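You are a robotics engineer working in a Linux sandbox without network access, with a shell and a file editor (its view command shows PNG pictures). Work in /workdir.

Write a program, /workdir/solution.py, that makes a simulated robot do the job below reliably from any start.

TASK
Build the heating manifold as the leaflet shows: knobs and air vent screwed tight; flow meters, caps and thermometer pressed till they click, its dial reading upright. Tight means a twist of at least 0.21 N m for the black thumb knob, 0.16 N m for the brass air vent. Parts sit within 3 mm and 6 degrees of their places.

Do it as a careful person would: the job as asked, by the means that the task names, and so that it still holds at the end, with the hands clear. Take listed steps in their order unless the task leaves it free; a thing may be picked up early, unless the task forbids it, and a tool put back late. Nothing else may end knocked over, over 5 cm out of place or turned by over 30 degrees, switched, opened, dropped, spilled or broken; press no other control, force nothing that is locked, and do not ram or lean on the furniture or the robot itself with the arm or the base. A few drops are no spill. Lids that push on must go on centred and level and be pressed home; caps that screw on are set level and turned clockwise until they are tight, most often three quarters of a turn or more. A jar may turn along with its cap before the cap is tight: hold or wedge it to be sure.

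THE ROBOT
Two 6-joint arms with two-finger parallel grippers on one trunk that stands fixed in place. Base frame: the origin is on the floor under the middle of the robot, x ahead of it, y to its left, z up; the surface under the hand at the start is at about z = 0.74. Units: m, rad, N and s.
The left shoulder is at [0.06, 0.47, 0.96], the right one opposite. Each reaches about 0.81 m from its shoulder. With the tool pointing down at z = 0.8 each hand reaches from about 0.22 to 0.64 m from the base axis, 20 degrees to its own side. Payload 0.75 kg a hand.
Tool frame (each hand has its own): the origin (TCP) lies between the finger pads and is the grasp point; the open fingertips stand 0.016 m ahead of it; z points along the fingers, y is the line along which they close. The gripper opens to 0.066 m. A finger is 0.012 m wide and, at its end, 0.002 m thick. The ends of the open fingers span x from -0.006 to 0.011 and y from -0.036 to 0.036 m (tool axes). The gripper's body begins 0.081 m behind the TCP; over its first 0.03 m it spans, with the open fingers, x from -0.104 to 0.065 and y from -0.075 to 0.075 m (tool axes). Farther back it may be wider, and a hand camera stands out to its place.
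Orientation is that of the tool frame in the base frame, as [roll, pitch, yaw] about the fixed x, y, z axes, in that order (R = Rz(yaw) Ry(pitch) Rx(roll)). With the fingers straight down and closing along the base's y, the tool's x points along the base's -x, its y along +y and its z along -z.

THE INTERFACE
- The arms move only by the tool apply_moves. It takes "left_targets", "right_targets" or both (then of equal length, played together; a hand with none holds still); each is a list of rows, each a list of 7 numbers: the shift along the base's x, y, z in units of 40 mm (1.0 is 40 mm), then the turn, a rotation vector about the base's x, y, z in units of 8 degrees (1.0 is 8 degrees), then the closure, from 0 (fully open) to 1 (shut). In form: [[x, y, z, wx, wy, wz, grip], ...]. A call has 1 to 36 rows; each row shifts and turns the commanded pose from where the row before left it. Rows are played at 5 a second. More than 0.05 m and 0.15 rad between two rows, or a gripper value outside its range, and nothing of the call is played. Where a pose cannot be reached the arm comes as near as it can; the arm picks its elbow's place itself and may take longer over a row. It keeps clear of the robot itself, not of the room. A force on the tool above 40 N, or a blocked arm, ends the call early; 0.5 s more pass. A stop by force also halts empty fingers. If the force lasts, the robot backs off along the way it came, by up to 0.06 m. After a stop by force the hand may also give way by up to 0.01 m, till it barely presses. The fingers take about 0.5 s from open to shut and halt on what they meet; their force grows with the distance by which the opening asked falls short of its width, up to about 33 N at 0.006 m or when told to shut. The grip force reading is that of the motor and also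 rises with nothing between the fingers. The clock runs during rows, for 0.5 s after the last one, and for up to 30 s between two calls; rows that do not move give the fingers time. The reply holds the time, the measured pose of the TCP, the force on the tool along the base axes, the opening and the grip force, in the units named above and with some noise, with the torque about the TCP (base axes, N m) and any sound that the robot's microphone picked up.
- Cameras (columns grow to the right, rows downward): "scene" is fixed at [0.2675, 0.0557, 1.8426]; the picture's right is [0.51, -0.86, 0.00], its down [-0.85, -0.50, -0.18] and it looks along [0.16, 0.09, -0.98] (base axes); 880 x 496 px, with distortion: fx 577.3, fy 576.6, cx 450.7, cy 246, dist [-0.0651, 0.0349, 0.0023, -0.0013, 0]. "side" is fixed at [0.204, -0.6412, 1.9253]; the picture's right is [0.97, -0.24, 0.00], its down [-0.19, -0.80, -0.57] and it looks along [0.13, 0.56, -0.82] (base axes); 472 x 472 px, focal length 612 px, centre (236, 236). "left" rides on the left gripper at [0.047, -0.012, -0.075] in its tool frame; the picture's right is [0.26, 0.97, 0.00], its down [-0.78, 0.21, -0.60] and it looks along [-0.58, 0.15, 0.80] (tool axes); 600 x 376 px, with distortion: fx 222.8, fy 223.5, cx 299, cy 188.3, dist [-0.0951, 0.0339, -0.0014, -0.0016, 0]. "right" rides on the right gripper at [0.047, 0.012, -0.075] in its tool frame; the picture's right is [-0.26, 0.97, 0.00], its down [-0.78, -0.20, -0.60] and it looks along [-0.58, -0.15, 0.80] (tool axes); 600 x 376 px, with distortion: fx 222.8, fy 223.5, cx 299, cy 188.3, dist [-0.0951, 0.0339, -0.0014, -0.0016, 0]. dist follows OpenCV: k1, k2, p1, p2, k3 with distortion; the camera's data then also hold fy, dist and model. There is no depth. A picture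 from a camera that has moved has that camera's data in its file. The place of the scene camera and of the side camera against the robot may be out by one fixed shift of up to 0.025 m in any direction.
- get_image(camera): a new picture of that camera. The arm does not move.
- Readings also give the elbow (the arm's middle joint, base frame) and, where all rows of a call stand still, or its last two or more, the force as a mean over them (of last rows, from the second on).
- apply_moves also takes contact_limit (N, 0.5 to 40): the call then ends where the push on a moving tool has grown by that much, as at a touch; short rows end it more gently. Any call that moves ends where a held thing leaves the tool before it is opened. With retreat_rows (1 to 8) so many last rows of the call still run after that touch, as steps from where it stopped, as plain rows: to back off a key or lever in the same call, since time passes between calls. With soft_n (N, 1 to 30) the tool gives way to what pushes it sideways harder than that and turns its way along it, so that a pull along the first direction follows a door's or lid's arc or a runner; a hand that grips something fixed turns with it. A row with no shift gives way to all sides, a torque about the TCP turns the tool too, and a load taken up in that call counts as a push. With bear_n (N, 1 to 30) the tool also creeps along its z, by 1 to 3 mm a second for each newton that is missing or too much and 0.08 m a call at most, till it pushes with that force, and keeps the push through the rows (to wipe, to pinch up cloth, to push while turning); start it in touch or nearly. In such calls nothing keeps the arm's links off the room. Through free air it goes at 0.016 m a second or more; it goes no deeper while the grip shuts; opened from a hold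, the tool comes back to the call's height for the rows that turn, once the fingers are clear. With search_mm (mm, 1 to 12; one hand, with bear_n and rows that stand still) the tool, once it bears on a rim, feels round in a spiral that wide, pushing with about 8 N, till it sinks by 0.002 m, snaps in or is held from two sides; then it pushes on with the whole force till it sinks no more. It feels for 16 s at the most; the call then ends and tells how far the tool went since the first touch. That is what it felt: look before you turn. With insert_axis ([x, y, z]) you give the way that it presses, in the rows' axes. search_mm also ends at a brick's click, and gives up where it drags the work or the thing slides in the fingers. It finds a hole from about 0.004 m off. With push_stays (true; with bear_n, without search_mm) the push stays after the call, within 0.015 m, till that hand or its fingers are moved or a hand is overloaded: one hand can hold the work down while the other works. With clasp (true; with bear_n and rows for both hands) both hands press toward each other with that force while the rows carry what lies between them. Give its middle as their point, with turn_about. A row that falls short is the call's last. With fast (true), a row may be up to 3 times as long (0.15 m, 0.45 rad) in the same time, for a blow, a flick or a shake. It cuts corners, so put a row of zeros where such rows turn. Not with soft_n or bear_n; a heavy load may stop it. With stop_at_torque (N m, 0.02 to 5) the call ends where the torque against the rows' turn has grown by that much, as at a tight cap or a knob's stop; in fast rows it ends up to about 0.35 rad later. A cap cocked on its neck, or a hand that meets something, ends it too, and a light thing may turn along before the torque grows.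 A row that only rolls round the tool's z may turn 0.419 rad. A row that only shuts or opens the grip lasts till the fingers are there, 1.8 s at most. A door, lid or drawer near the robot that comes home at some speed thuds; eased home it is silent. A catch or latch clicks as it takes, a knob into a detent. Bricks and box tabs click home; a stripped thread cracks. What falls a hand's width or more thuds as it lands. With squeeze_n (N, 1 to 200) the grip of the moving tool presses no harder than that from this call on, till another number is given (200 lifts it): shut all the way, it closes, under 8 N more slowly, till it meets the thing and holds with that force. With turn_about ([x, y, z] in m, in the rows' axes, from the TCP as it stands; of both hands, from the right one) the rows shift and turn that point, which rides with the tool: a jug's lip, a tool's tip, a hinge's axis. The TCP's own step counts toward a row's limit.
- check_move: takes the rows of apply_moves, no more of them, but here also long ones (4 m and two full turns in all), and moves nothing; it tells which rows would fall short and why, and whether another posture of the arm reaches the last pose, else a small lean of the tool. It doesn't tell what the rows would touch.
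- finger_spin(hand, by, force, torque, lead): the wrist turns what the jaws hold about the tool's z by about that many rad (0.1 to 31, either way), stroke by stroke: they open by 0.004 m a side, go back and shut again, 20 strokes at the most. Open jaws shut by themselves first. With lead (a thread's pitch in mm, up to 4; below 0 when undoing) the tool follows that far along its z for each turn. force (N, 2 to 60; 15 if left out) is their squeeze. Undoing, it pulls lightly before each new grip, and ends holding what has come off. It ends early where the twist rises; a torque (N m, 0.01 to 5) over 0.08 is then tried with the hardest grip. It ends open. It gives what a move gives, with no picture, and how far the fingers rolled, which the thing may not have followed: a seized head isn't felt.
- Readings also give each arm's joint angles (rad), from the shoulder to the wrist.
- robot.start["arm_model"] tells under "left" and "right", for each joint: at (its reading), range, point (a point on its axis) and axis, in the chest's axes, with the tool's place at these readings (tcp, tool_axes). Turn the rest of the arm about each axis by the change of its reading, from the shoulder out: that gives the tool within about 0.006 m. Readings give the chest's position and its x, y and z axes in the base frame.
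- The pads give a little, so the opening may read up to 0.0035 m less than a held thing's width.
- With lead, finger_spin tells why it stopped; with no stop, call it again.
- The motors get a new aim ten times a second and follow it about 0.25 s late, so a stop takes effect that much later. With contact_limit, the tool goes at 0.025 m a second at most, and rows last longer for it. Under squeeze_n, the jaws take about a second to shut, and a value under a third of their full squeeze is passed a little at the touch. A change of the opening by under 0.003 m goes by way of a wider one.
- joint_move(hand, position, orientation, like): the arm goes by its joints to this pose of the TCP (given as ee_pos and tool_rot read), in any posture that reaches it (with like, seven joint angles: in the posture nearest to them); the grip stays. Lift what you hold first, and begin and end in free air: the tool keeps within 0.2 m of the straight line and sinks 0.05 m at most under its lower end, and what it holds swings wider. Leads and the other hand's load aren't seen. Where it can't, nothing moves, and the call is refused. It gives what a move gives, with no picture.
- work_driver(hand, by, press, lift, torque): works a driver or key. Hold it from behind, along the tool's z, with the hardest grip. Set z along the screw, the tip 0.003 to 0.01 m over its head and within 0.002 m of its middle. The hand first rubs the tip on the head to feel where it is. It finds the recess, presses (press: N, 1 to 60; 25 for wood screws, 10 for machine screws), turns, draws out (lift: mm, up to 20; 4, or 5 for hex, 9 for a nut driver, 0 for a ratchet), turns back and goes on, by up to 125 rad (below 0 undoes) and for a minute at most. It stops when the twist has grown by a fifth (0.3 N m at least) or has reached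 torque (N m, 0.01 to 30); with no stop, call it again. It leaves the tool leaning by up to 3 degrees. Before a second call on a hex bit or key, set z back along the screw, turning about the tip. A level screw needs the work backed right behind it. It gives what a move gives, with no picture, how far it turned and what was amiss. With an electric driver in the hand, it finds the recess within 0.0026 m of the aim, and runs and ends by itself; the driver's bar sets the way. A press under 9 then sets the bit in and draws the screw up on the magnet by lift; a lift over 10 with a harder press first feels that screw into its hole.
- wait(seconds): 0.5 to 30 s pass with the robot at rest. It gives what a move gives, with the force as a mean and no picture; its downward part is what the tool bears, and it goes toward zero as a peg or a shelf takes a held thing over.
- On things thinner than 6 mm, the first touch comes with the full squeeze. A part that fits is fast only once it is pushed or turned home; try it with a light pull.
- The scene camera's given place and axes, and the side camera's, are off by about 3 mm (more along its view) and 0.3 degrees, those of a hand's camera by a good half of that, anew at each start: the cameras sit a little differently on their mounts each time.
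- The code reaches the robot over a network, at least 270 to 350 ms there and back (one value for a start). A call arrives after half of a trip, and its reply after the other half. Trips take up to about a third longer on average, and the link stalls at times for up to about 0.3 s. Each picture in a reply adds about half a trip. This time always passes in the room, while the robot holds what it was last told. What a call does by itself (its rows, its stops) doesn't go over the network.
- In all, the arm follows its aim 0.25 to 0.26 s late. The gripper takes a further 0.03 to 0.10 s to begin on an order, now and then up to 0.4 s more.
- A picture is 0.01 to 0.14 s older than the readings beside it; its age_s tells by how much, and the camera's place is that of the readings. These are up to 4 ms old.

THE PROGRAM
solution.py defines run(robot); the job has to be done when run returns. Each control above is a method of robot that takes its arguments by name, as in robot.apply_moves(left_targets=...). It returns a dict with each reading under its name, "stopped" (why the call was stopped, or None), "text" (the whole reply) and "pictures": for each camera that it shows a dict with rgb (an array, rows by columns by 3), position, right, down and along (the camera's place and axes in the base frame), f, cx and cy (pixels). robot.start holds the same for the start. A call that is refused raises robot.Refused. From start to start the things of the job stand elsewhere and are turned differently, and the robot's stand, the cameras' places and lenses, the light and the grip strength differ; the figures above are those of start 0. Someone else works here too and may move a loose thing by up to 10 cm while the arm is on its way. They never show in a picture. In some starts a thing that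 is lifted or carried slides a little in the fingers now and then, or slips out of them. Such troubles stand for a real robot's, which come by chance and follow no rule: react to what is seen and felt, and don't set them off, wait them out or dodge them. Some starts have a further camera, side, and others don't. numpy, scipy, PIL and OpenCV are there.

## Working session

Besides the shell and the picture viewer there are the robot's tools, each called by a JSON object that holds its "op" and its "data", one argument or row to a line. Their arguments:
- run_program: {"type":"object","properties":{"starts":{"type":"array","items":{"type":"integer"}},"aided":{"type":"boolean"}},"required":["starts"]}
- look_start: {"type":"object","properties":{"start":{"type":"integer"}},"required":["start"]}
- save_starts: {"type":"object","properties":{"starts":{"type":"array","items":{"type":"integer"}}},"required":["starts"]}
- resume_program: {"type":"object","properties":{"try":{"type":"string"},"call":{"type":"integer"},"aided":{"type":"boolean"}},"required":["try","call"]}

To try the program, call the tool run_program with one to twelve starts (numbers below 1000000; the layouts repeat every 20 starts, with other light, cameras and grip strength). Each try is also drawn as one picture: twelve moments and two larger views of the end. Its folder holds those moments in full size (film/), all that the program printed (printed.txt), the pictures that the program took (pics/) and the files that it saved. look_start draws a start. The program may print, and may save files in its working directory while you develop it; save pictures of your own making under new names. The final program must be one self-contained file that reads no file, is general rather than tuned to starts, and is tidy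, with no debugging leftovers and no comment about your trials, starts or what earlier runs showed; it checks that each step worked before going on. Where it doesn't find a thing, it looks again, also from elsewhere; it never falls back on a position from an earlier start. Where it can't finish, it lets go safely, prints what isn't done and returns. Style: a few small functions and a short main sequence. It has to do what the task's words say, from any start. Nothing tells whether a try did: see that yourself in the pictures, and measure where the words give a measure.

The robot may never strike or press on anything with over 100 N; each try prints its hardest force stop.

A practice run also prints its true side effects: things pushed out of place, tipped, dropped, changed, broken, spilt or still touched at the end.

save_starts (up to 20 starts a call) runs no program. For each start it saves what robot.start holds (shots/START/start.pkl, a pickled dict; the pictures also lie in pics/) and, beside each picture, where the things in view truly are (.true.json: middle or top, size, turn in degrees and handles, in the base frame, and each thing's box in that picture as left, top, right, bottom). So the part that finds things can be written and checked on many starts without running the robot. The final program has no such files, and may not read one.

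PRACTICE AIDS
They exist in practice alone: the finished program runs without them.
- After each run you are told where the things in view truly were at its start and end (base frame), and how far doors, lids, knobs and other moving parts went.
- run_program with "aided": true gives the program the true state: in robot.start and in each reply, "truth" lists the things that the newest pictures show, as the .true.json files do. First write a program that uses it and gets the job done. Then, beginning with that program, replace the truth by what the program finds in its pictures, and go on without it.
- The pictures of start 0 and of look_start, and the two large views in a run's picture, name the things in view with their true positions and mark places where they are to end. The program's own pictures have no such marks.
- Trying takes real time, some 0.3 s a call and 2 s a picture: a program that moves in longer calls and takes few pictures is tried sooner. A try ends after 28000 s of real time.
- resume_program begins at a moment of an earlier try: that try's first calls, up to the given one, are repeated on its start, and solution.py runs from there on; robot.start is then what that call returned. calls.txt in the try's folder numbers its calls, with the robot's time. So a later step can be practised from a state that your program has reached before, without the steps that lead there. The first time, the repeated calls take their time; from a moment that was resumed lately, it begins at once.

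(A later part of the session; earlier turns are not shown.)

```bash
cd /workdir && ls && cat mk.sh && wc -l src/* *.py
```

```text
ba.py
core.py
dev.py
exp.py
exp_011.py
exp_012.py
explib.py
explib2.py
fiterr.py
gauge.py
jl.py
kin.py
mk.sh
mont.py
pics
plot.py
pm.py
runs
shots
solution.py
spy.py
src
start0
v
#!/bin/sh
cd /workdir; cat src/[a-g]_*.py spy.py explib2.py exp.py > solution.py
   158 src/a_geometry.py
    78 src/b_models.py
   172 src/c_vision.py
   222 src/d_arm.py
    88 ba.py
    62 core.py
    35 dev.py
    27 exp.py
    28 exp_011.py
    17 exp_012.py
    35 explib.py
   103 explib2.py
    41 fiterr.py
     9 gauge.py
    18 jl.py
    19 kin.py
    19 mont.py
     9 plot.py
   107 pm.py
   775 solution.py
    27 spy.py
  2049 total
```

```bash
cd /workdir && cat src/a_geometry.py src/b_models.py src/c_vision.py
```

```text
"""Builds the heating manifold: bars, bridges, knobs, vent, flow meters, inserts, caps, thermometer.

Every part has a small solid model. The scene camera finds the parts roughly; the hand cameras
fit the models' edges to place them exactly, and calibrate the arms against the base plate.
Poses are 4 x 4 matrices in metres; the models' measures are in millimetres.
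"""
import functools
import itertools

import cv2
import numpy as np
from scipy.spatial.transform import Rotation

MM = 0.001
DEG = np.pi / 180
BENCH = 0.74
HANDS = ("left", "right")


class Trouble(Exception):
    """A step did not work out."""


# ---------------------------------------------------------------- poses

def pose(position=(0, 0, 0), turn=(0, 0, 0)):
    """Pose from a position and a rotation vector."""
    matrix = np.eye(4)
    matrix[:3, :3] = cv2.Rodrigues(np.array(turn, float))[0]
    matrix[:3, 3] = position
    return matrix


def inverse(matrix):
    result = np.eye(4)
    result[:3, :3] = matrix[:3, :3].T
    result[:3, 3] = -matrix[:3, 3] @ matrix[:3, :3]
    return result


def apply(matrix, points):
    return np.asarray(points) @ matrix[:3, :3].T + matrix[:3, 3]


def nudged(matrix, step):
    """The pose shifted by step[:3] and turned about its own origin by step[3:], in the outer axes."""
    result = pose(matrix[:3, 3] + step[:3], step[3:])
    result[:3, :3] = result[:3, :3] @ matrix[:3, :3]
    return result


def raised(matrix, height):
    return nudged(matrix, (0, 0, height, 0, 0, 0))


def difference(goal, start):
    """The step that nudges start into goal."""
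    turn = Rotation.from_matrix(goal[:3, :3] @ start[:3, :3].T).as_rotvec()
    return np.r_[goal[:3, 3] - start[:3, 3], turn]


def lever(offset):
    """Maps a step of a pose to the step of a pose that rides with it at this offset."""
    result = np.eye(6)
    result[:3, 3:] = np.cross(np.eye(3), offset).T
    return result


def unit(vectors):
    return vectors / (np.linalg.norm(vectors, axis=-1, keepdims=True) + 1e-12)


def yaw_of(matrix):
    return np.arctan2(matrix[1, 0], matrix[0, 0])


def spread(xy, z, lean, yaw):
    """Covariance of a step, from standard deviations in millimetres and degrees."""
    return np.diag(np.square([xy * MM, xy * MM, z * MM, lean * DEG, lean * DEG, yaw * DEG]))


# ---------------------------------------------------------------- solid models

BLUE, RED, BRASS, GREY, WHITE, DARK = range(6)


def block(colour, x, y, z):
    (x0, x1), (y0, y1), (z0, z1) = sorted(x), sorted(y), sorted(z)
    ring = [(x0, y0), (x1, y0), (x1, y1), (x0, y1)]
    return colour, np.c_[ring, [z0] * 4], np.c_[ring, [z1] * 4]


def wedge(colour, lower, upper):
    """A solid between two level rectangles, each (x range, y range, z)."""
    return (colour, *(block(colour, x, y, (z, z))[1] for x, y, z in (lower, upper)))


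def drum(colour, radius, z, at=(0, 0), sides=20, top_radius=None):
    angles = np.arange(sides) * 2 * np.pi / sides
    ring = np.c_[np.cos(angles), np.sin(angles)]
    return (colour, np.c_[at + ring * radius, [z[0]] * sides],
            np.c_[at + ring * (top_radius or radius), [z[1]] * sides])


def bore(radius, z, at=(0, 0)):
    """The dark mouth of a hole."""
    return drum(DARK, radius, (z, z + 0.1), at, 20 if radius > 4 else 12)


def moved(solid, position=(0, 0, 0), turn=(0, 0, 0)):
    colour, lower, upper = solid
    return colour, apply(pose(position, turn), lower), apply(pose(position, turn), upper)


class Model:
    """Convex prisms, each (colour, lower ring, upper ring), with points sampled along their edges."""

    def __init__(self, solids, spacing=2.0):
        self.solids = solids
        planes, samples, self.first_plane = [], [], []
        for index, (colour, lower, upper) in enumerate(solids):
            sides = unit(np.cross(np.roll(lower, -1, 0) - lower, upper - lower))
            bottom = -unit(np.cross(lower, np.roll(lower, -1, 0)).sum(0))
            top = unit(np.cross(upper, np.roll(upper, -1, 0)).sum(0))
            self.first_plane.append(len(planes))
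            planes += [np.r_[n, -n @ p * MM] for n, p in zip([*sides, bottom, top], [*lower, lower[0], upper[0]])]
            for i in range(len(lower)):
                for a, b, faces, sharp in ((lower[i - 1], lower[i], (bottom, sides[i - 1]), True),
                                           (upper[i - 1], upper[i], (top, sides[i - 1]), True),
                                           (lower[i], upper[i], (sides[i - 1], sides[i]), len(lower) < 8)):
                    count = int(np.linalg.norm(b - a) / spacing + 0.877) or 1
                    samples += [np.r_[(a + (b - a) * (k + 0.5) / count) * MM, (b - a) / count * MM, *faces,
                                      sharp, colour, index] for k in range(count)]
        self.planes = np.array(planes, np.float32)
        samples = np.array(samples)
        colours = np.array([solid[0] for solid in solids])
        touching = (self.depths(samples[:, :3]) < 0.05 * MM) & (samples[:, 14:] != np.arange(len(solids)))
        samples = samples[~(touching & (samples[:, 13:14] == colours)).any(1)]
        self.points, self.spans, self.face_a, self.face_b = (samples[:, i:i + 3] for i in (0, 3, 6, 9))
        self.sharp, self.colour = samples[:, 12] > 0, samples[:, 13].astype(int)
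        self.corners = np.vstack([ring for solid in solids for ring in solid[1:]]) * MM
        self.low, self.high = self.corners.min(0), self.corners.max(0)

    def heights(self, points):
        return np.asarray(points, np.float32) @ self.planes[:, :3].T + self.planes[:, 3]

    def depths(self, points):
        """About how far each point lies outside each solid."""
        return np.maximum.reduceat(self.heights(points), self.first_plane, axis=1)

    def hides(self, points, eye, margin=-0.3 * MM):
        """Which points cannot be seen from the eye."""
        start, end = self.heights(points) - margin, self.heights(eye) - margin
        with np.errstate(divide="ignore", invalid="ignore"):
            crossing = start / (start - end)
        enter = np.maximum.reduceat(np.where(start > 0, np.where(end > 0, 2, crossing), 0), self.first_plane, axis=1)
        leave = np.minimum.reduceat(np.where((start <= 0) & (end > 0), crossing, 1), self.first_plane, axis=1)
        return (enter < leave).any(1)


# ---------------------------------------------------------------- the things on the bench

PORTS = (84, 42, 0, -42, -84)
SLOT, SADDLE = 37, 122
PLATE_TOP, SADDLE_TOP, STUD_TOP, BAR_HEIGHT, PORT_TOP = 12, 24, 76, 30, 44
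RACK_TOP = 18
RACK_HOLES = list(itertools.product((99, 35.5, -19, -71.8, -124.5), (-29.8, 29.8)))


def plate_model():
    solids = [block(DARK, (-78, 78), (-156, 156), (0, PLATE_TOP))]
    for end in (1, -1):
        y = (end * (SADDLE - 10), end * (SADDLE + 10))
        solids += [block(GREY, (-60, 60), y, (PLATE_TOP, SADDLE_TOP)), block(GREY, (-21.4, 21.4), y, (SADDLE_TOP, 33)),
                   wedge(GREY, ((-21.4, 21.4), y, 33), ((-19, 19), y, 36)), drum(GREY, 3, (36, STUD_TOP), (0, end * SADDLE), 12)]
        for row, colour in ((1, RED), (-1, BLUE)):
            solids += [drum(GREY, 4.4, (PLATE_TOP, 16), (row * 69, end * 146), 12),
                       block(colour, (row * 25, row * 49), (end * 141, end * 148), (PLATE_TOP, 36)),
                       block(GREY, (row * 52.6, row * 60), y, (SADDLE_TOP, 33)),
                       wedge(GREY, ((row * 52.6, row * 60), y, 33), ((row * 55, row * 60), y, 36))]
    return Model(solids)


def bar_model(band):
    def beam(colour, y, half):
        ring = np.array([(2.5 - half, -half), (half - 2.5, -half), (half, 2.5 - half), (half, half - 2.5)])
        x, z = np.vstack([ring, -ring]).T
        return (colour, *(np.c_[x, [end] * 8, z + BAR_HEIGHT / 2] for end in sorted(y, reverse=True)))

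    solids = [beam(GREY, (-139, 139), 15), beam(band, (102.5, 105.5), 15.15), beam(band, (-102.5, -105.5), 15.15)]
    for y in PORTS:
        solids += [drum(BRASS, 10.7, (BAR_HEIGHT, PORT_TOP), (0, y)), bore(6, PORT_TOP, (0, y))]
    for y, (radius, span) in itertools.product(PORTS[:4], ((10.5, (15, 21)), (8, (21, 30)))):
        solids.append(moved(drum(BRASS, radius, span, sides=12), (0, y, 15), (0, -np.pi / 2, 0)))
    return Model(solids)


def turned(*steps, more=()):
    """A turned part from its steps: colour, radius, lower and upper height, and the upper radius of a cone."""
    return Model([drum(colour, radius, (low, high), top_radius=max(cone, default=None))
                  for colour, radius, low, high, *cone in steps] + list(more), 1.5)


@functools.lru_cache(None)
def finger_model(opening, solid=False):
    """Both fingers in the tool's frame: their open frames, or their bulk, which hides things."""
    solids = []
    for side in (1, -1):
        def cut(x, z):
            return x, (side * (opening / 2 + 0.102 * (16 - z)), side * (opening / 2 + 2.5 + 0.29 * (16 - z))), z
        solids += [wedge(DARK, cut((-6.8, 12.9), -1.2), cut((-0.7, 8.9), 16)),
                   wedge(DARK, cut((-25.9, -16.5), -55.4), cut((-6.8, 3), -1.2)),
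                   wedge(DARK, cut((11.2, 22.6), -42.8), cut((3, 12.9), -1.2)),
                   wedge(DARK, cut((22.9, 27.3), -55.4), cut((11.2, 25.2), -42.8)),
                   wedge(DARK, cut((-25, 26), -66), cut((-25.9, 27.3), -55.4))]
        if solid:
            solids += [wedge(DARK, cut((-22, 14), -46), cut((-6, 6), -1.2)),
                       block(DARK, (-27, 30.5), (side * (opening / 2 + 6), side * (opening / 2 + 33)), (-81, -46))]
    return Model(solids, 50 if solid else 2)


PLATE = plate_model()
RACK = Model([block(BRASS, (-148, 148), (-52.5, 52.5), (0, RACK_TOP))] + [bore(6, RACK_TOP, at) for at in RACK_HOLES])
MODELS = {
    "supply bar": bar_model(RED),
    "return bar": bar_model(BLUE),
    "bridge": Model([block(GREY, (-58, 58), (-10, 10), (7, 15)), block(GREY, (53, 58), (-10, 10), (0, 7)),
                     block(GREY, (-58, -53), (-10, 10), (0, 7)), bore(3.6, 15)]),
    "knob": turned((DARK, 8.5, 0, 5), (DARK, 14.4, 5, 18.5), more=[bore(3, 18.5)]),
    "vent": turned((BRASS, 5.2, 0, 12), (BRASS, 9.6, 12, 18.5), (BRASS, 14.2, 18.5, 56), (DARK, 3.6, 56, 64.5)),
    "flow meter": turned((BRASS, 5.6, 0, 11), (BRASS, 10.5, 11, 18), (RED, 9.6, 18, 28.5), (WHITE, 7.7, 28.5, 55.5),
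                         (WHITE, 7.7, 55.5, 58, 6)),
    "insert": turned((BRASS, 5.6, 0, 10.5), (BRASS, 9.1, 10.5, 24.5), (GREY, 1.7, 24.5, 28.7)),
    "cap": turned((BLUE, 14, 0, 32.5), (BLUE, 14, 32.5, 35, 12)),
    "thermometer": turned((BRASS, 5.6, 0, 21), (GREY, 17.5, 21, 33.5), (WHITE, 17, 33.5, 33.6)),
}


# ---------------------------------------------------------------- pictures and edge fitting

# For each colour: how its outline shows in log red, green and blue (inside minus outside), and
# how much a mere step in brightness counts.
CONTRAST = np.array([(-0.7, 0, 0.7), (1.1, -1.1, 0), (0.3, 1.2, -1.5), (-1.3, 0, 1.3), (-0.6, 0.4, 1.0), (-1.0, -0.4, 0.7)])
SHADING = np.array([0.15, 0.15, 0.25, 0.8, 0.3, 0.3])


class View:
    """A picture with its lens and the believed pose of its camera."""

    def __init__(self, picture, camera, occluders=()):
        self.rgb, self.camera, self.occluders = picture["rgb"], camera, list(occluders)
        self.focal = np.array([picture["f"], picture.get("fy", picture["f"])])
        self.centre = np.array([picture["cx"], picture["cy"]])
        self.distortion = np.array(picture.get("dist", np.zeros(5)), float)
        self.size = np.array(self.rgb.shape[1::-1])
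        self.logs = np.log(self.rgb.astype(np.float32) + 14)
        self.slopes = {}

    def project(self, points):
        local = apply(inverse(self.camera), points)
        flat = np.clip(local[..., :2] / np.maximum(local[..., 2:], 1e-3), -3, 3)
        x, y = flat[..., 0], flat[..., 1]
        k1, k2, p1, p2, k3 = self.distortion
        r2 = x * x + y * y
        scale = 1 + r2 * (k1 + r2 * (k2 + r2 * k3))
        bent = np.stack([x * scale + 2 * p1 * x * y + p2 * (r2 + 2 * x * x),
                         y * scale + 2 * p2 * x * y + p1 * (r2 + 2 * y * y)], -1)
        return self.centre + self.focal * bent

    def on_level(self, pixel, z):
        """The point at height z that shows at this pixel."""
        matrix = np.array([[self.focal[0], 0, self.centre[0]], [0, self.focal[1], self.centre[1]], [0, 0, 1]])
        flat = cv2.undistortPoints(np.array([[pixel]], float), matrix, self.distortion).ravel()
        ray = self.camera[:3, :3] @ np.r_[flat, 1]
        return self.camera[:3, 3] + ray * (z - self.camera[2, 3]) / ray[2]

    def sees(self, points):
        seen = np.ones(len(points), bool)
        for model, place in self.occluders:
            back = inverse(place)
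            seen[seen] = ~model.hides(apply(back, points[seen]), apply(back, self.camera[:3, 3]), 0.4 * MM)
        return seen

    def slope(self, blur):
        """Gradients of the colours' contrasts and of the brightness, scaled to the height of a step."""
        if blur not in self.slopes:
            smooth = cv2.GaussianBlur(self.logs, (0, 0), blur) * (2.5 * np.hypot(blur, 0.9))
            mixed = smooth @ np.vstack([CONTRAST, [1 / 3] * 3]).T.astype(np.float32)
            self.slopes[blur] = np.stack(np.gradient(mixed, axis=(1, 0)), -1)
        return self.slopes[blur]


class Outline:
    """The edge points of a posed model that a view can see, and how they move with the pose."""

    def __init__(self, view, model, place, most=500):
        eye = apply(inverse(place), view.camera[:3, 3])
        sight = eye - model.points
        front_a, front_b = (sight * model.face_a).sum(1) > 0, (sight * model.face_b).sum(1) > 0
        index = np.flatnonzero((front_a != front_b) | (front_a & model.sharp))
        points = apply(place, model.points[index])
        pixels = view.project(points)
        along = view.project(points + model.spans[index] @ place[:3, :3].T) - pixels
        framed = ((pixels > 3) & (pixels < view.size - 4)).all(1)
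        length = np.linalg.norm(along, axis=1) * framed
        self.stride = max(1.5, length.sum() / (2 * most))
        pick = np.flatnonzero(np.diff(np.floor(np.cumsum(length) / self.stride), prepend=0) > 0)
        pick = pick[~model.hides(model.points[index[pick]], eye)]
        seen = view.sees(points[pick])
        self.share = framed.mean() * seen.sum() / max(len(seen), 1)
        pick = pick[seen]
        self.index, points, along = index[pick], points[pick], unit(along[pick])
        self.pixels = view.project(points)
        shifts = np.stack([view.project(points + 1e-5 * axis) - self.pixels for axis in np.eye(3)], -1) / 1e-5
        self.motion = np.concatenate([shifts, np.cross((points - place[:3, 3])[:, None], shifts)], -1)
        outward = np.cross(model.spans[self.index], sight[self.index])
        outward *= np.sign((outward * (model.face_a + model.face_b)[self.index]).sum(1))[:, None]
        normals = along[:, ::-1] * (1, -1)
        self.normals = normals * np.sign(np.einsum("ni,nij,nj->n", normals, shifts, outward @ place[:3, :3].T))[:, None]
        self.colour = model.colour[self.index]
        self.rim = (front_a != front_b)[self.index]
        self.weight = np.where(self.rim, 1.0, 0.4)

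    def strength(self, view, pixels, blur):
        """How much the picture looks like each edge point's kind of edge at these pixels (..., n, 2)."""
        slope = view.slope(blur)
        column, row = np.moveaxis(np.clip(pixels + 0.5, 0, view.size - 1).astype(int), -1, 0)
        colour = -(slope[row, column, self.colour] * self.normals).sum(-1)
        shade = np.abs((slope[row, column, -1] * self.normals).sum(-1))
        return np.tanh(1.5 * np.where(self.rim, np.maximum(colour, 0) + SHADING[self.colour] * shade, shade))

    def profiles(self, view, offsets):
        """Edge strength, interpolated, at these distances along each point's normal."""
        grid = (self.pixels[:, None] + offsets[:, None] * self.normals[:, None]).astype(np.float32)
        rise = np.gradient(cv2.remap(view.logs, grid, None, cv2.INTER_CUBIC, borderMode=cv2.BORDER_REPLICATE), offsets, axis=1)
        rise = cv2.GaussianBlur(rise, (9, 1), 2)
        colour = np.maximum(-np.einsum("nsc,nc->ns", rise, CONTRAST[self.colour]), 0)
        shade = np.abs(rise.mean(2))
        return 3 * np.where(self.rim[:, None], colour + SHADING[self.colour, None] * shade, shade)

    def offsets(self, view, reach):
        """For each point, the distance to the likeliest edge near it and that edge's weight."""
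        steps = np.arange(-2 * reach - 1.5, 2 * reach + 1.6, 0.25)
        profile = self.profiles(view, steps)
        peaks = (profile >= np.roll(profile, 1, 1)) & (profile > np.roll(profile, -1, 1))
        peaks[:, [0, -1]] = False
        merit = peaks * np.tanh(1.5 * profile) * np.exp(-0.5 * (steps / reach) ** 2)
        best = np.clip(merit.argmax(1), 1, len(steps) - 2)
        before, at, after = (profile[np.arange(len(best)), best + k] for k in (-1, 0, 1))
        fine = np.clip(0.5 * (after - before) / np.maximum(2 * at - before - after, 1e-6), -0.5, 0.5)
        return steps[best] + 0.25 * fine, merit.max(1) * self.weight


class Fit:
    """A model's pose in a view: the score tells how well its edges show, the share how much of it is in sight."""

    def __init__(self, view, model, guess, prior):
        self.view, self.model, self.guess = view, model, guess
        self.place, self.prior = guess, prior + 1e-14 * np.eye(6)
        self.score, self.share, self.information = 0.0, 0.0, np.zeros((6, 6))
        if self.search():
            self.polish()

    def search(self, draws=1500):
        """Draws poses from the prior and narrows down on the best of them, from blurred edges to sharp ones."""
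        random = np.random.default_rng(0)
        root, stiffness = np.linalg.cholesky(self.prior), np.linalg.inv(self.prior)
        steps, centre = None, np.zeros(6)
        for _ in range(8):
            outline = Outline(self.view, self.model, nudged(self.guess, centre), 110)
            if len(outline.index) < 12:
                return False
            moves = outline.motion.reshape(-1, 6) / np.sqrt(len(outline.index))
            if steps is None:
                width = np.linalg.norm(moves @ root)
                blur = 4 if width > 14 else 2 if width > 5 else 1
                steps = 1.3 * random.standard_normal((draws * (4 if width > 14 else 1), 6)) @ root.T
                steps[0] = 0
            else:
                cloud = np.linalg.inv(stiffness + moves.T @ moves * 6 / blur ** 2)
                steps = np.vstack([steps, np.repeat(steps, 15, 0) + random.multivariate_normal(np.zeros(6), cloud, 15 * len(steps), method="cholesky")])
            pixels = outline.pixels + ((steps - centre) @ outline.motion.reshape(-1, 6).T).reshape(len(steps), -1, 2)
            merit = outline.strength(self.view, pixels, blur) @ outline.weight / outline.weight.sum()
            merit -= 0.002 * np.einsum("ni,ij,nj->n", steps, stiffness, steps)
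            steps = steps[np.argsort(-merit)[:30]]
            settled = np.linalg.norm(moves @ (steps[0] - centre)) < blur
            centre = steps[0]
            if settled and blur == 1:
                break
            blur = max(1, blur // 2) if settled else blur
        self.place = nudged(self.guess, centre)
        return True

    def polish(self):
        """Gauss-Newton steps on the distances to the nearest edges."""
        stiffness = np.linalg.inv(self.prior)
        for reach in (1.8, 1.3, 1.0, 0.8, 0.8):
            outline = Outline(self.view, self.model, self.place)
            if len(outline.index) < 12:
                return
            offsets, weights = outline.offsets(self.view, reach)
            slopes = np.einsum("ni,nij->nj", outline.normals, outline.motion)
            weighted = slopes.T * weights * min(1.0, outline.stride / 8) / 0.5 ** 2
            self.information = weighted @ slopes
            pull = weighted @ offsets - stiffness @ difference(self.place, self.guess)
            self.place = nudged(self.place, np.linalg.solve(self.information + stiffness, pull))
        self.score = weights.sum() / outline.weight.sum()
        self.share = outline.share
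```

```bash
cd /workdir && cat src/d_arm.py
```

```text
# ---------------------------------------------------------------- arms

UPPER_ARM, FOREARM, WRIST_TO_TOOL, ELBOW_CRANK = 0.30586, 0.3, 0.19974, 0.196
FULL_OPENING = 66


def about(axis, angles):
    """Rotation matrices about the x (0), y (1) or z (2) axis."""
    matrix = np.zeros(np.shape(angles) + (3, 3))
    i, j = (axis + 1) % 3, (axis + 2) % 3
    matrix[..., axis, axis] = 1
    matrix[..., i, i] = matrix[..., j, j] = np.cos(angles)
    matrix[..., j, i], matrix[..., i, j] = np.sin(angles), -np.sin(angles)
    return matrix


def camera_of(picture):
    axes = np.column_stack([picture["right"], picture["down"], picture["along"]])
    return pose(picture["position"], Rotation.from_matrix(axes).as_rotvec())


class Linkage:
    """An arm's kinematics, with the errors of its joint readings as far as they have been learned."""

    def __init__(self, start, name):
        geometry = start["arm_model"][name]
        self.side = np.sign(geometry["axis"][0][2])
        self.shoulder = np.add(start["chest position"], geometry["point"][1])
        self.errors, self.payload = np.zeros(15), 0.0
        self.doubt = np.diag(np.square([1 * DEG] * 3 + [2 * DEG] * 3 + [0.25 * DEG] * 6 + [0.015, 0.015, 0.001]))

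    def chain(self, joints):
        """Tool poses, joint axes and points on these axes."""
        waist, shoulder, elbow, twist, pitch, roll = np.moveaxis(joints, -1, 0)
        base = about(2, self.side * waist)
        forearm = base @ about(1, shoulder + elbow)
        wrist = forearm @ about(2, self.side * twist)
        tool = np.zeros(waist.shape + (4, 4))
        tool[..., :3, :3] = wrist @ about(1, pitch) @ about(2, self.side * roll)
        middle = self.shoulder + UPPER_ARM * (base @ about(1, shoulder + ELBOW_CRANK))[..., 2]
        end = middle + FOREARM * forearm[..., 2]
        tool[..., :3, 3], tool[..., 3, 3] = end + WRIST_TO_TOOL * tool[..., :3, 2], 1
        axes = [self.side * base[..., 2], base[..., 1], base[..., 1], self.side * forearm[..., 2], wrist[..., 1],
                self.side * tool[..., :3, 2]]
        return tool, np.stack(axes, -2), np.stack(np.broadcast_arrays(self.shoulder, self.shoulder, middle, end, end, end), -2)

    def unchain(self, tools):
        """Joint angles for tool poses; the elbow is straight where the pose is too far."""
        x, y, z = np.moveaxis(tools[..., :3, 3] - WRIST_TO_TOOL * tools[..., :3, 2] - self.shoulder, -1, 0)
        cosine = (x * x + y * y + z * z - UPPER_ARM ** 2 - FOREARM ** 2) / (2 * UPPER_ARM * FOREARM)
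        heading, bend = np.arctan2(y, x), np.arccos(np.clip(cosine, -1, 1))
        upper = np.arctan2(np.hypot(x, y), z) - np.arctan2(FOREARM * np.sin(bend), UPPER_ARM + FOREARM * np.cos(bend))
        hand = about(1, -upper - bend) @ about(2, -heading) @ tools[..., :3, :3]
        return np.stack([self.side * heading, upper - ELBOW_CRANK, bend + ELBOW_CRANK,
                         self.side * np.arctan2(hand[..., 1, 2], hand[..., 0, 2]), np.arccos(np.clip(hand[..., 2, 2], -1, 1)),
                         self.side * np.arctan2(hand[..., 2, 1], -hand[..., 2, 0])], -1)

    def loads(self, joints):
        """Rough torques of the arm's own weight on its joints."""
        tool, axes, points = self.chain(joints)
        hand = (tool[..., :3, 3] - 0.11 * tool[..., :3, 2] - 0.012 * tool[..., :3, 0])[..., None, :]
        moment = 9 * (hand - points) + 8 * (points[..., 3:4, :] - points)
        moment += self.payload * (tool[..., None, :3, 3] - points)
        moment[..., :2, :] += 8 * (points[..., 2:3, :] - self.shoulder)
        return np.cross(axes, moment)[..., 2] * -1

    def influence(self, joints):
        """How the joints' true angles depend on the first twelve errors: offsets, sag and play."""
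        loads = self.loads(joints)[..., None, :]
        every = np.broadcast_to(np.eye(6), loads.shape[:-2] + (6, 6))
        return np.concatenate([every, (every * loads)[..., 1:5], (every * np.tanh(loads / 0.05))[..., 3:5]], -1)

    def tool_at(self, joints):
        tools = self.chain(joints + self.influence(joints) @ self.errors[:12])[0]
        tools[..., :3, 3] += self.errors[12:]
        return tools

    def joints_for(self, tools):
        tools = np.array(tools)
        tools[..., :3, 3] -= self.errors[12:]
        joints = self.unchain(tools)
        return joints - self.influence(joints - self.errors[:6]) @ self.errors[:12]

    def sensitivity(self, joints, point):
        """The step of a point that rides with the tool, per unit of each error."""
        _, axes, points = self.chain(joints)
        return np.c_[np.r_[np.cross(axes, point - self.errors[12:] - points).T, axes.T] @ self.influence(joints), np.eye(6, 3)]

    def play(self, joints, point):
        """Covariance of such a point's step from what no calibration removes."""
        slopes = self.sensitivity(joints, point)[:, :6] * [0.08, 0.1, 0.1, 0.15, 0.2, 0.15] * DEG
        return slopes @ slopes.T + spread(0.2, 0.2, 0.05, 0.05)

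    def vagueness(self, joints, point):
        """Covariance of the step by which a fixed thing at this point may seem to be off."""
        slopes = self.sensitivity(joints, point)
        return slopes @ self.doubt @ slopes.T + self.play(joints, point)

    def learn(self, joints, truth, fit):
        """Kalman update from a fit of something whose pose is known."""
        slopes = -self.sensitivity(joints, truth[:3, 3])
        weight = fit.information @ np.linalg.inv(np.eye(6) + self.play(joints, truth[:3, 3]) @ fit.information)
        self.doubt = np.linalg.inv(np.linalg.inv(self.doubt) + slopes.T @ weight @ slopes)
        self.errors = self.errors + self.doubt @ slopes.T @ weight @ difference(fit.place, truth)


def eased(count):
    """Shares of the way after each of so many rows, starting and ending gently."""
    share = np.arange(1, count + 1) / count
    return 0.35 * share + 0.65 * share * share * (3 - 2 * share)


def straight(start, goal, pace=0.025):
    """Tool poses, one a row, on the straight way to the goal."""
    step = difference(goal, start)
    count = int(max(np.linalg.norm(step[:3]) / pace, np.linalg.norm(step[3:]) / (3.5 * pace))) + 1
    return np.array([nudged(start, step * share) for share in eased(count)])


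class Arm(Linkage):
    """Moves one arm and looks through its camera."""

    def __init__(self, robot, name):
        super().__init__(robot.start, name)
        self.robot, self.name = robot, name
        self.slack, self.closure = 0.0, 0.0
        self.note(robot.start)
        picture = robot.start["pictures"][name]
        self.lens = self.mount = inverse(self.chain(self.joints)[0]) @ camera_of(picture)
        self.lens_doubt = spread(1.7, 1.7, 0.15, 0.15)
        self.find_fingers(picture)

    def note(self, reply):
        self.reply = reply
        turn = Rotation.from_euler("xyz", reply[self.name + "_tool_rot"]).as_rotvec()
        self.joints = self.unchain(pose(reply[self.name + "_ee_pos"], turn))
        self.opening = reply[self.name + "_gripper_width"] / MM
        return reply

    @property
    def tool(self):
        return self.tool_at(self.joints)

    def find_fingers(self, picture):
        """Learns how the camera sits on the gripper from a picture of the open fingers."""
        fit = Fit(View(picture, self.lens), finger_model(FULL_OPENING), np.eye(4), self.lens_doubt)
        if fit.score > 0.25:
            self.lens = inverse(fit.place) @ self.lens
            self.lens_doubt = np.linalg.inv(np.linalg.inv(self.lens_doubt) + 0.1 * fit.information)

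    def look(self):
        self.picture = self.robot.get_image(camera=self.name)["pictures"][self.name]
        self.joints = self.unchain(camera_of(self.picture) @ inverse(self.mount))
        return self.view()

    def view(self):
        """The last picture, seen from where the camera is now believed to have been."""
        return View(self.picture, self.tool @ self.lens, [(finger_model(round(self.opening), True), self.tool)])

    def play_rows(self, steps, **options):
        rows = [[*map(float, step[:3] / 0.04), *map(float, step[3:] / (8 * DEG)), self.closure] for step in steps]
        for first in range(0, len(rows), 36):
            if self.note(self.robot.apply_moves(**{self.name + "_targets": rows[first:first + 36]}, **options))["stopped"]:
                break
        return self.reply

    def follow(self, path, still=1, **options):
        """Runs through joint angles, one set a row, leading the shoulder by what its friction holds back."""
        aims = np.array([self.joints, *path])
        for aim, turn, load in zip(aims, np.diff(aims[:, 1], prepend=aims[0, 1]), np.abs(self.loads(aims)[:, 1])):
            band = 0.001 + 0.0015 * load
            self.slack = np.clip(self.slack + 3 * turn, -band, band)
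            aim[1] += self.slack
        tools = self.chain(aims)[0]
        steps = []
        for start, end in zip(tools, tools[1:]):
            step = difference(end, start)
            count = int(max(np.linalg.norm(step[:3]) / 0.049, np.linalg.norm(step[3:]) / 0.148)) + 1
            steps += [step / count] * count
        return self.play_rows(steps + [np.zeros(6)] * still, **options)

    def slide(self, goal, pace=0.025, **options):
        """Moves the tool straight to the goal."""
        return self.follow(self.joints_for(straight(self.tool, goal, pace)), **options)

    def miss(self, goal, point):
        """The step that a point, given in the tool's frame, still lacks."""
        return lever(goal[:3, :3] @ point) @ difference(goal, self.tool)

    def creep(self, goal, point, pace=0.01, **options):
        """Brings the point to its place, never upwards. The wrist, which has least friction, makes up small misses."""
        tool, miss = self.tool, self.miss(goal, point)
        reach = tool[:3, :3] @ (point + (0, 0, WRIST_TO_TOOL))
        sweep = lever(reach)[:3, 3:]
        turn = np.r_[np.linalg.solve(sweep[:2, :2], miss[:2] - sweep[:2, 2] * miss[5]), miss[5]]
        if np.linalg.norm(turn - miss[3:]) > 1.3 * DEG:
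            return self.slide(raised(goal, -max(miss[2], 0)), pace, **options)
        step = lever(tool[:3, 2] * WRIST_TO_TOOL) @ np.r_[0, 0, min(miss[2] - sweep[2] @ turn, 0), turn]
        return self.slide(nudged(tool, step), pace, **options)

    def settle(self, goal, point, across=0.6, upward=2.5, tries=6):
        """Creeps to the goal until the point lies within so many millimetres of its place."""
        for attempt in range(tries + 1):
            miss = self.miss(goal, point)
            if np.hypot(*miss[:2]) < across * MM and abs(miss[2]) < upward * MM and np.linalg.norm(miss[3:]) < 1.6 * DEG:
                return True
            if miss[2] > upward * MM and attempt < tries - 1:
                self.slide(raised(goal, 0.035), still=2)
                self.slide(raised(goal, 0.012), 0.015)
            if attempt == tries or self.creep(goal, point)["stopped"]:
                return False

    def swing(self, joints):
        """Joint angles, one set a row, on the straight way through joint space."""
        count = int(np.max(np.abs(joints - self.joints) / [0.055, 0.055, 0.07, 0.11, 0.11, 0.11])) + 1
        return self.joints + np.outer(eased(count), joints - self.joints)

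    def set_fingers(self, opening, **options):
        self.closure = float(np.clip(1 - opening / FULL_OPENING, 0, 1))
        return self.play_rows([np.zeros(6)], **options)
```

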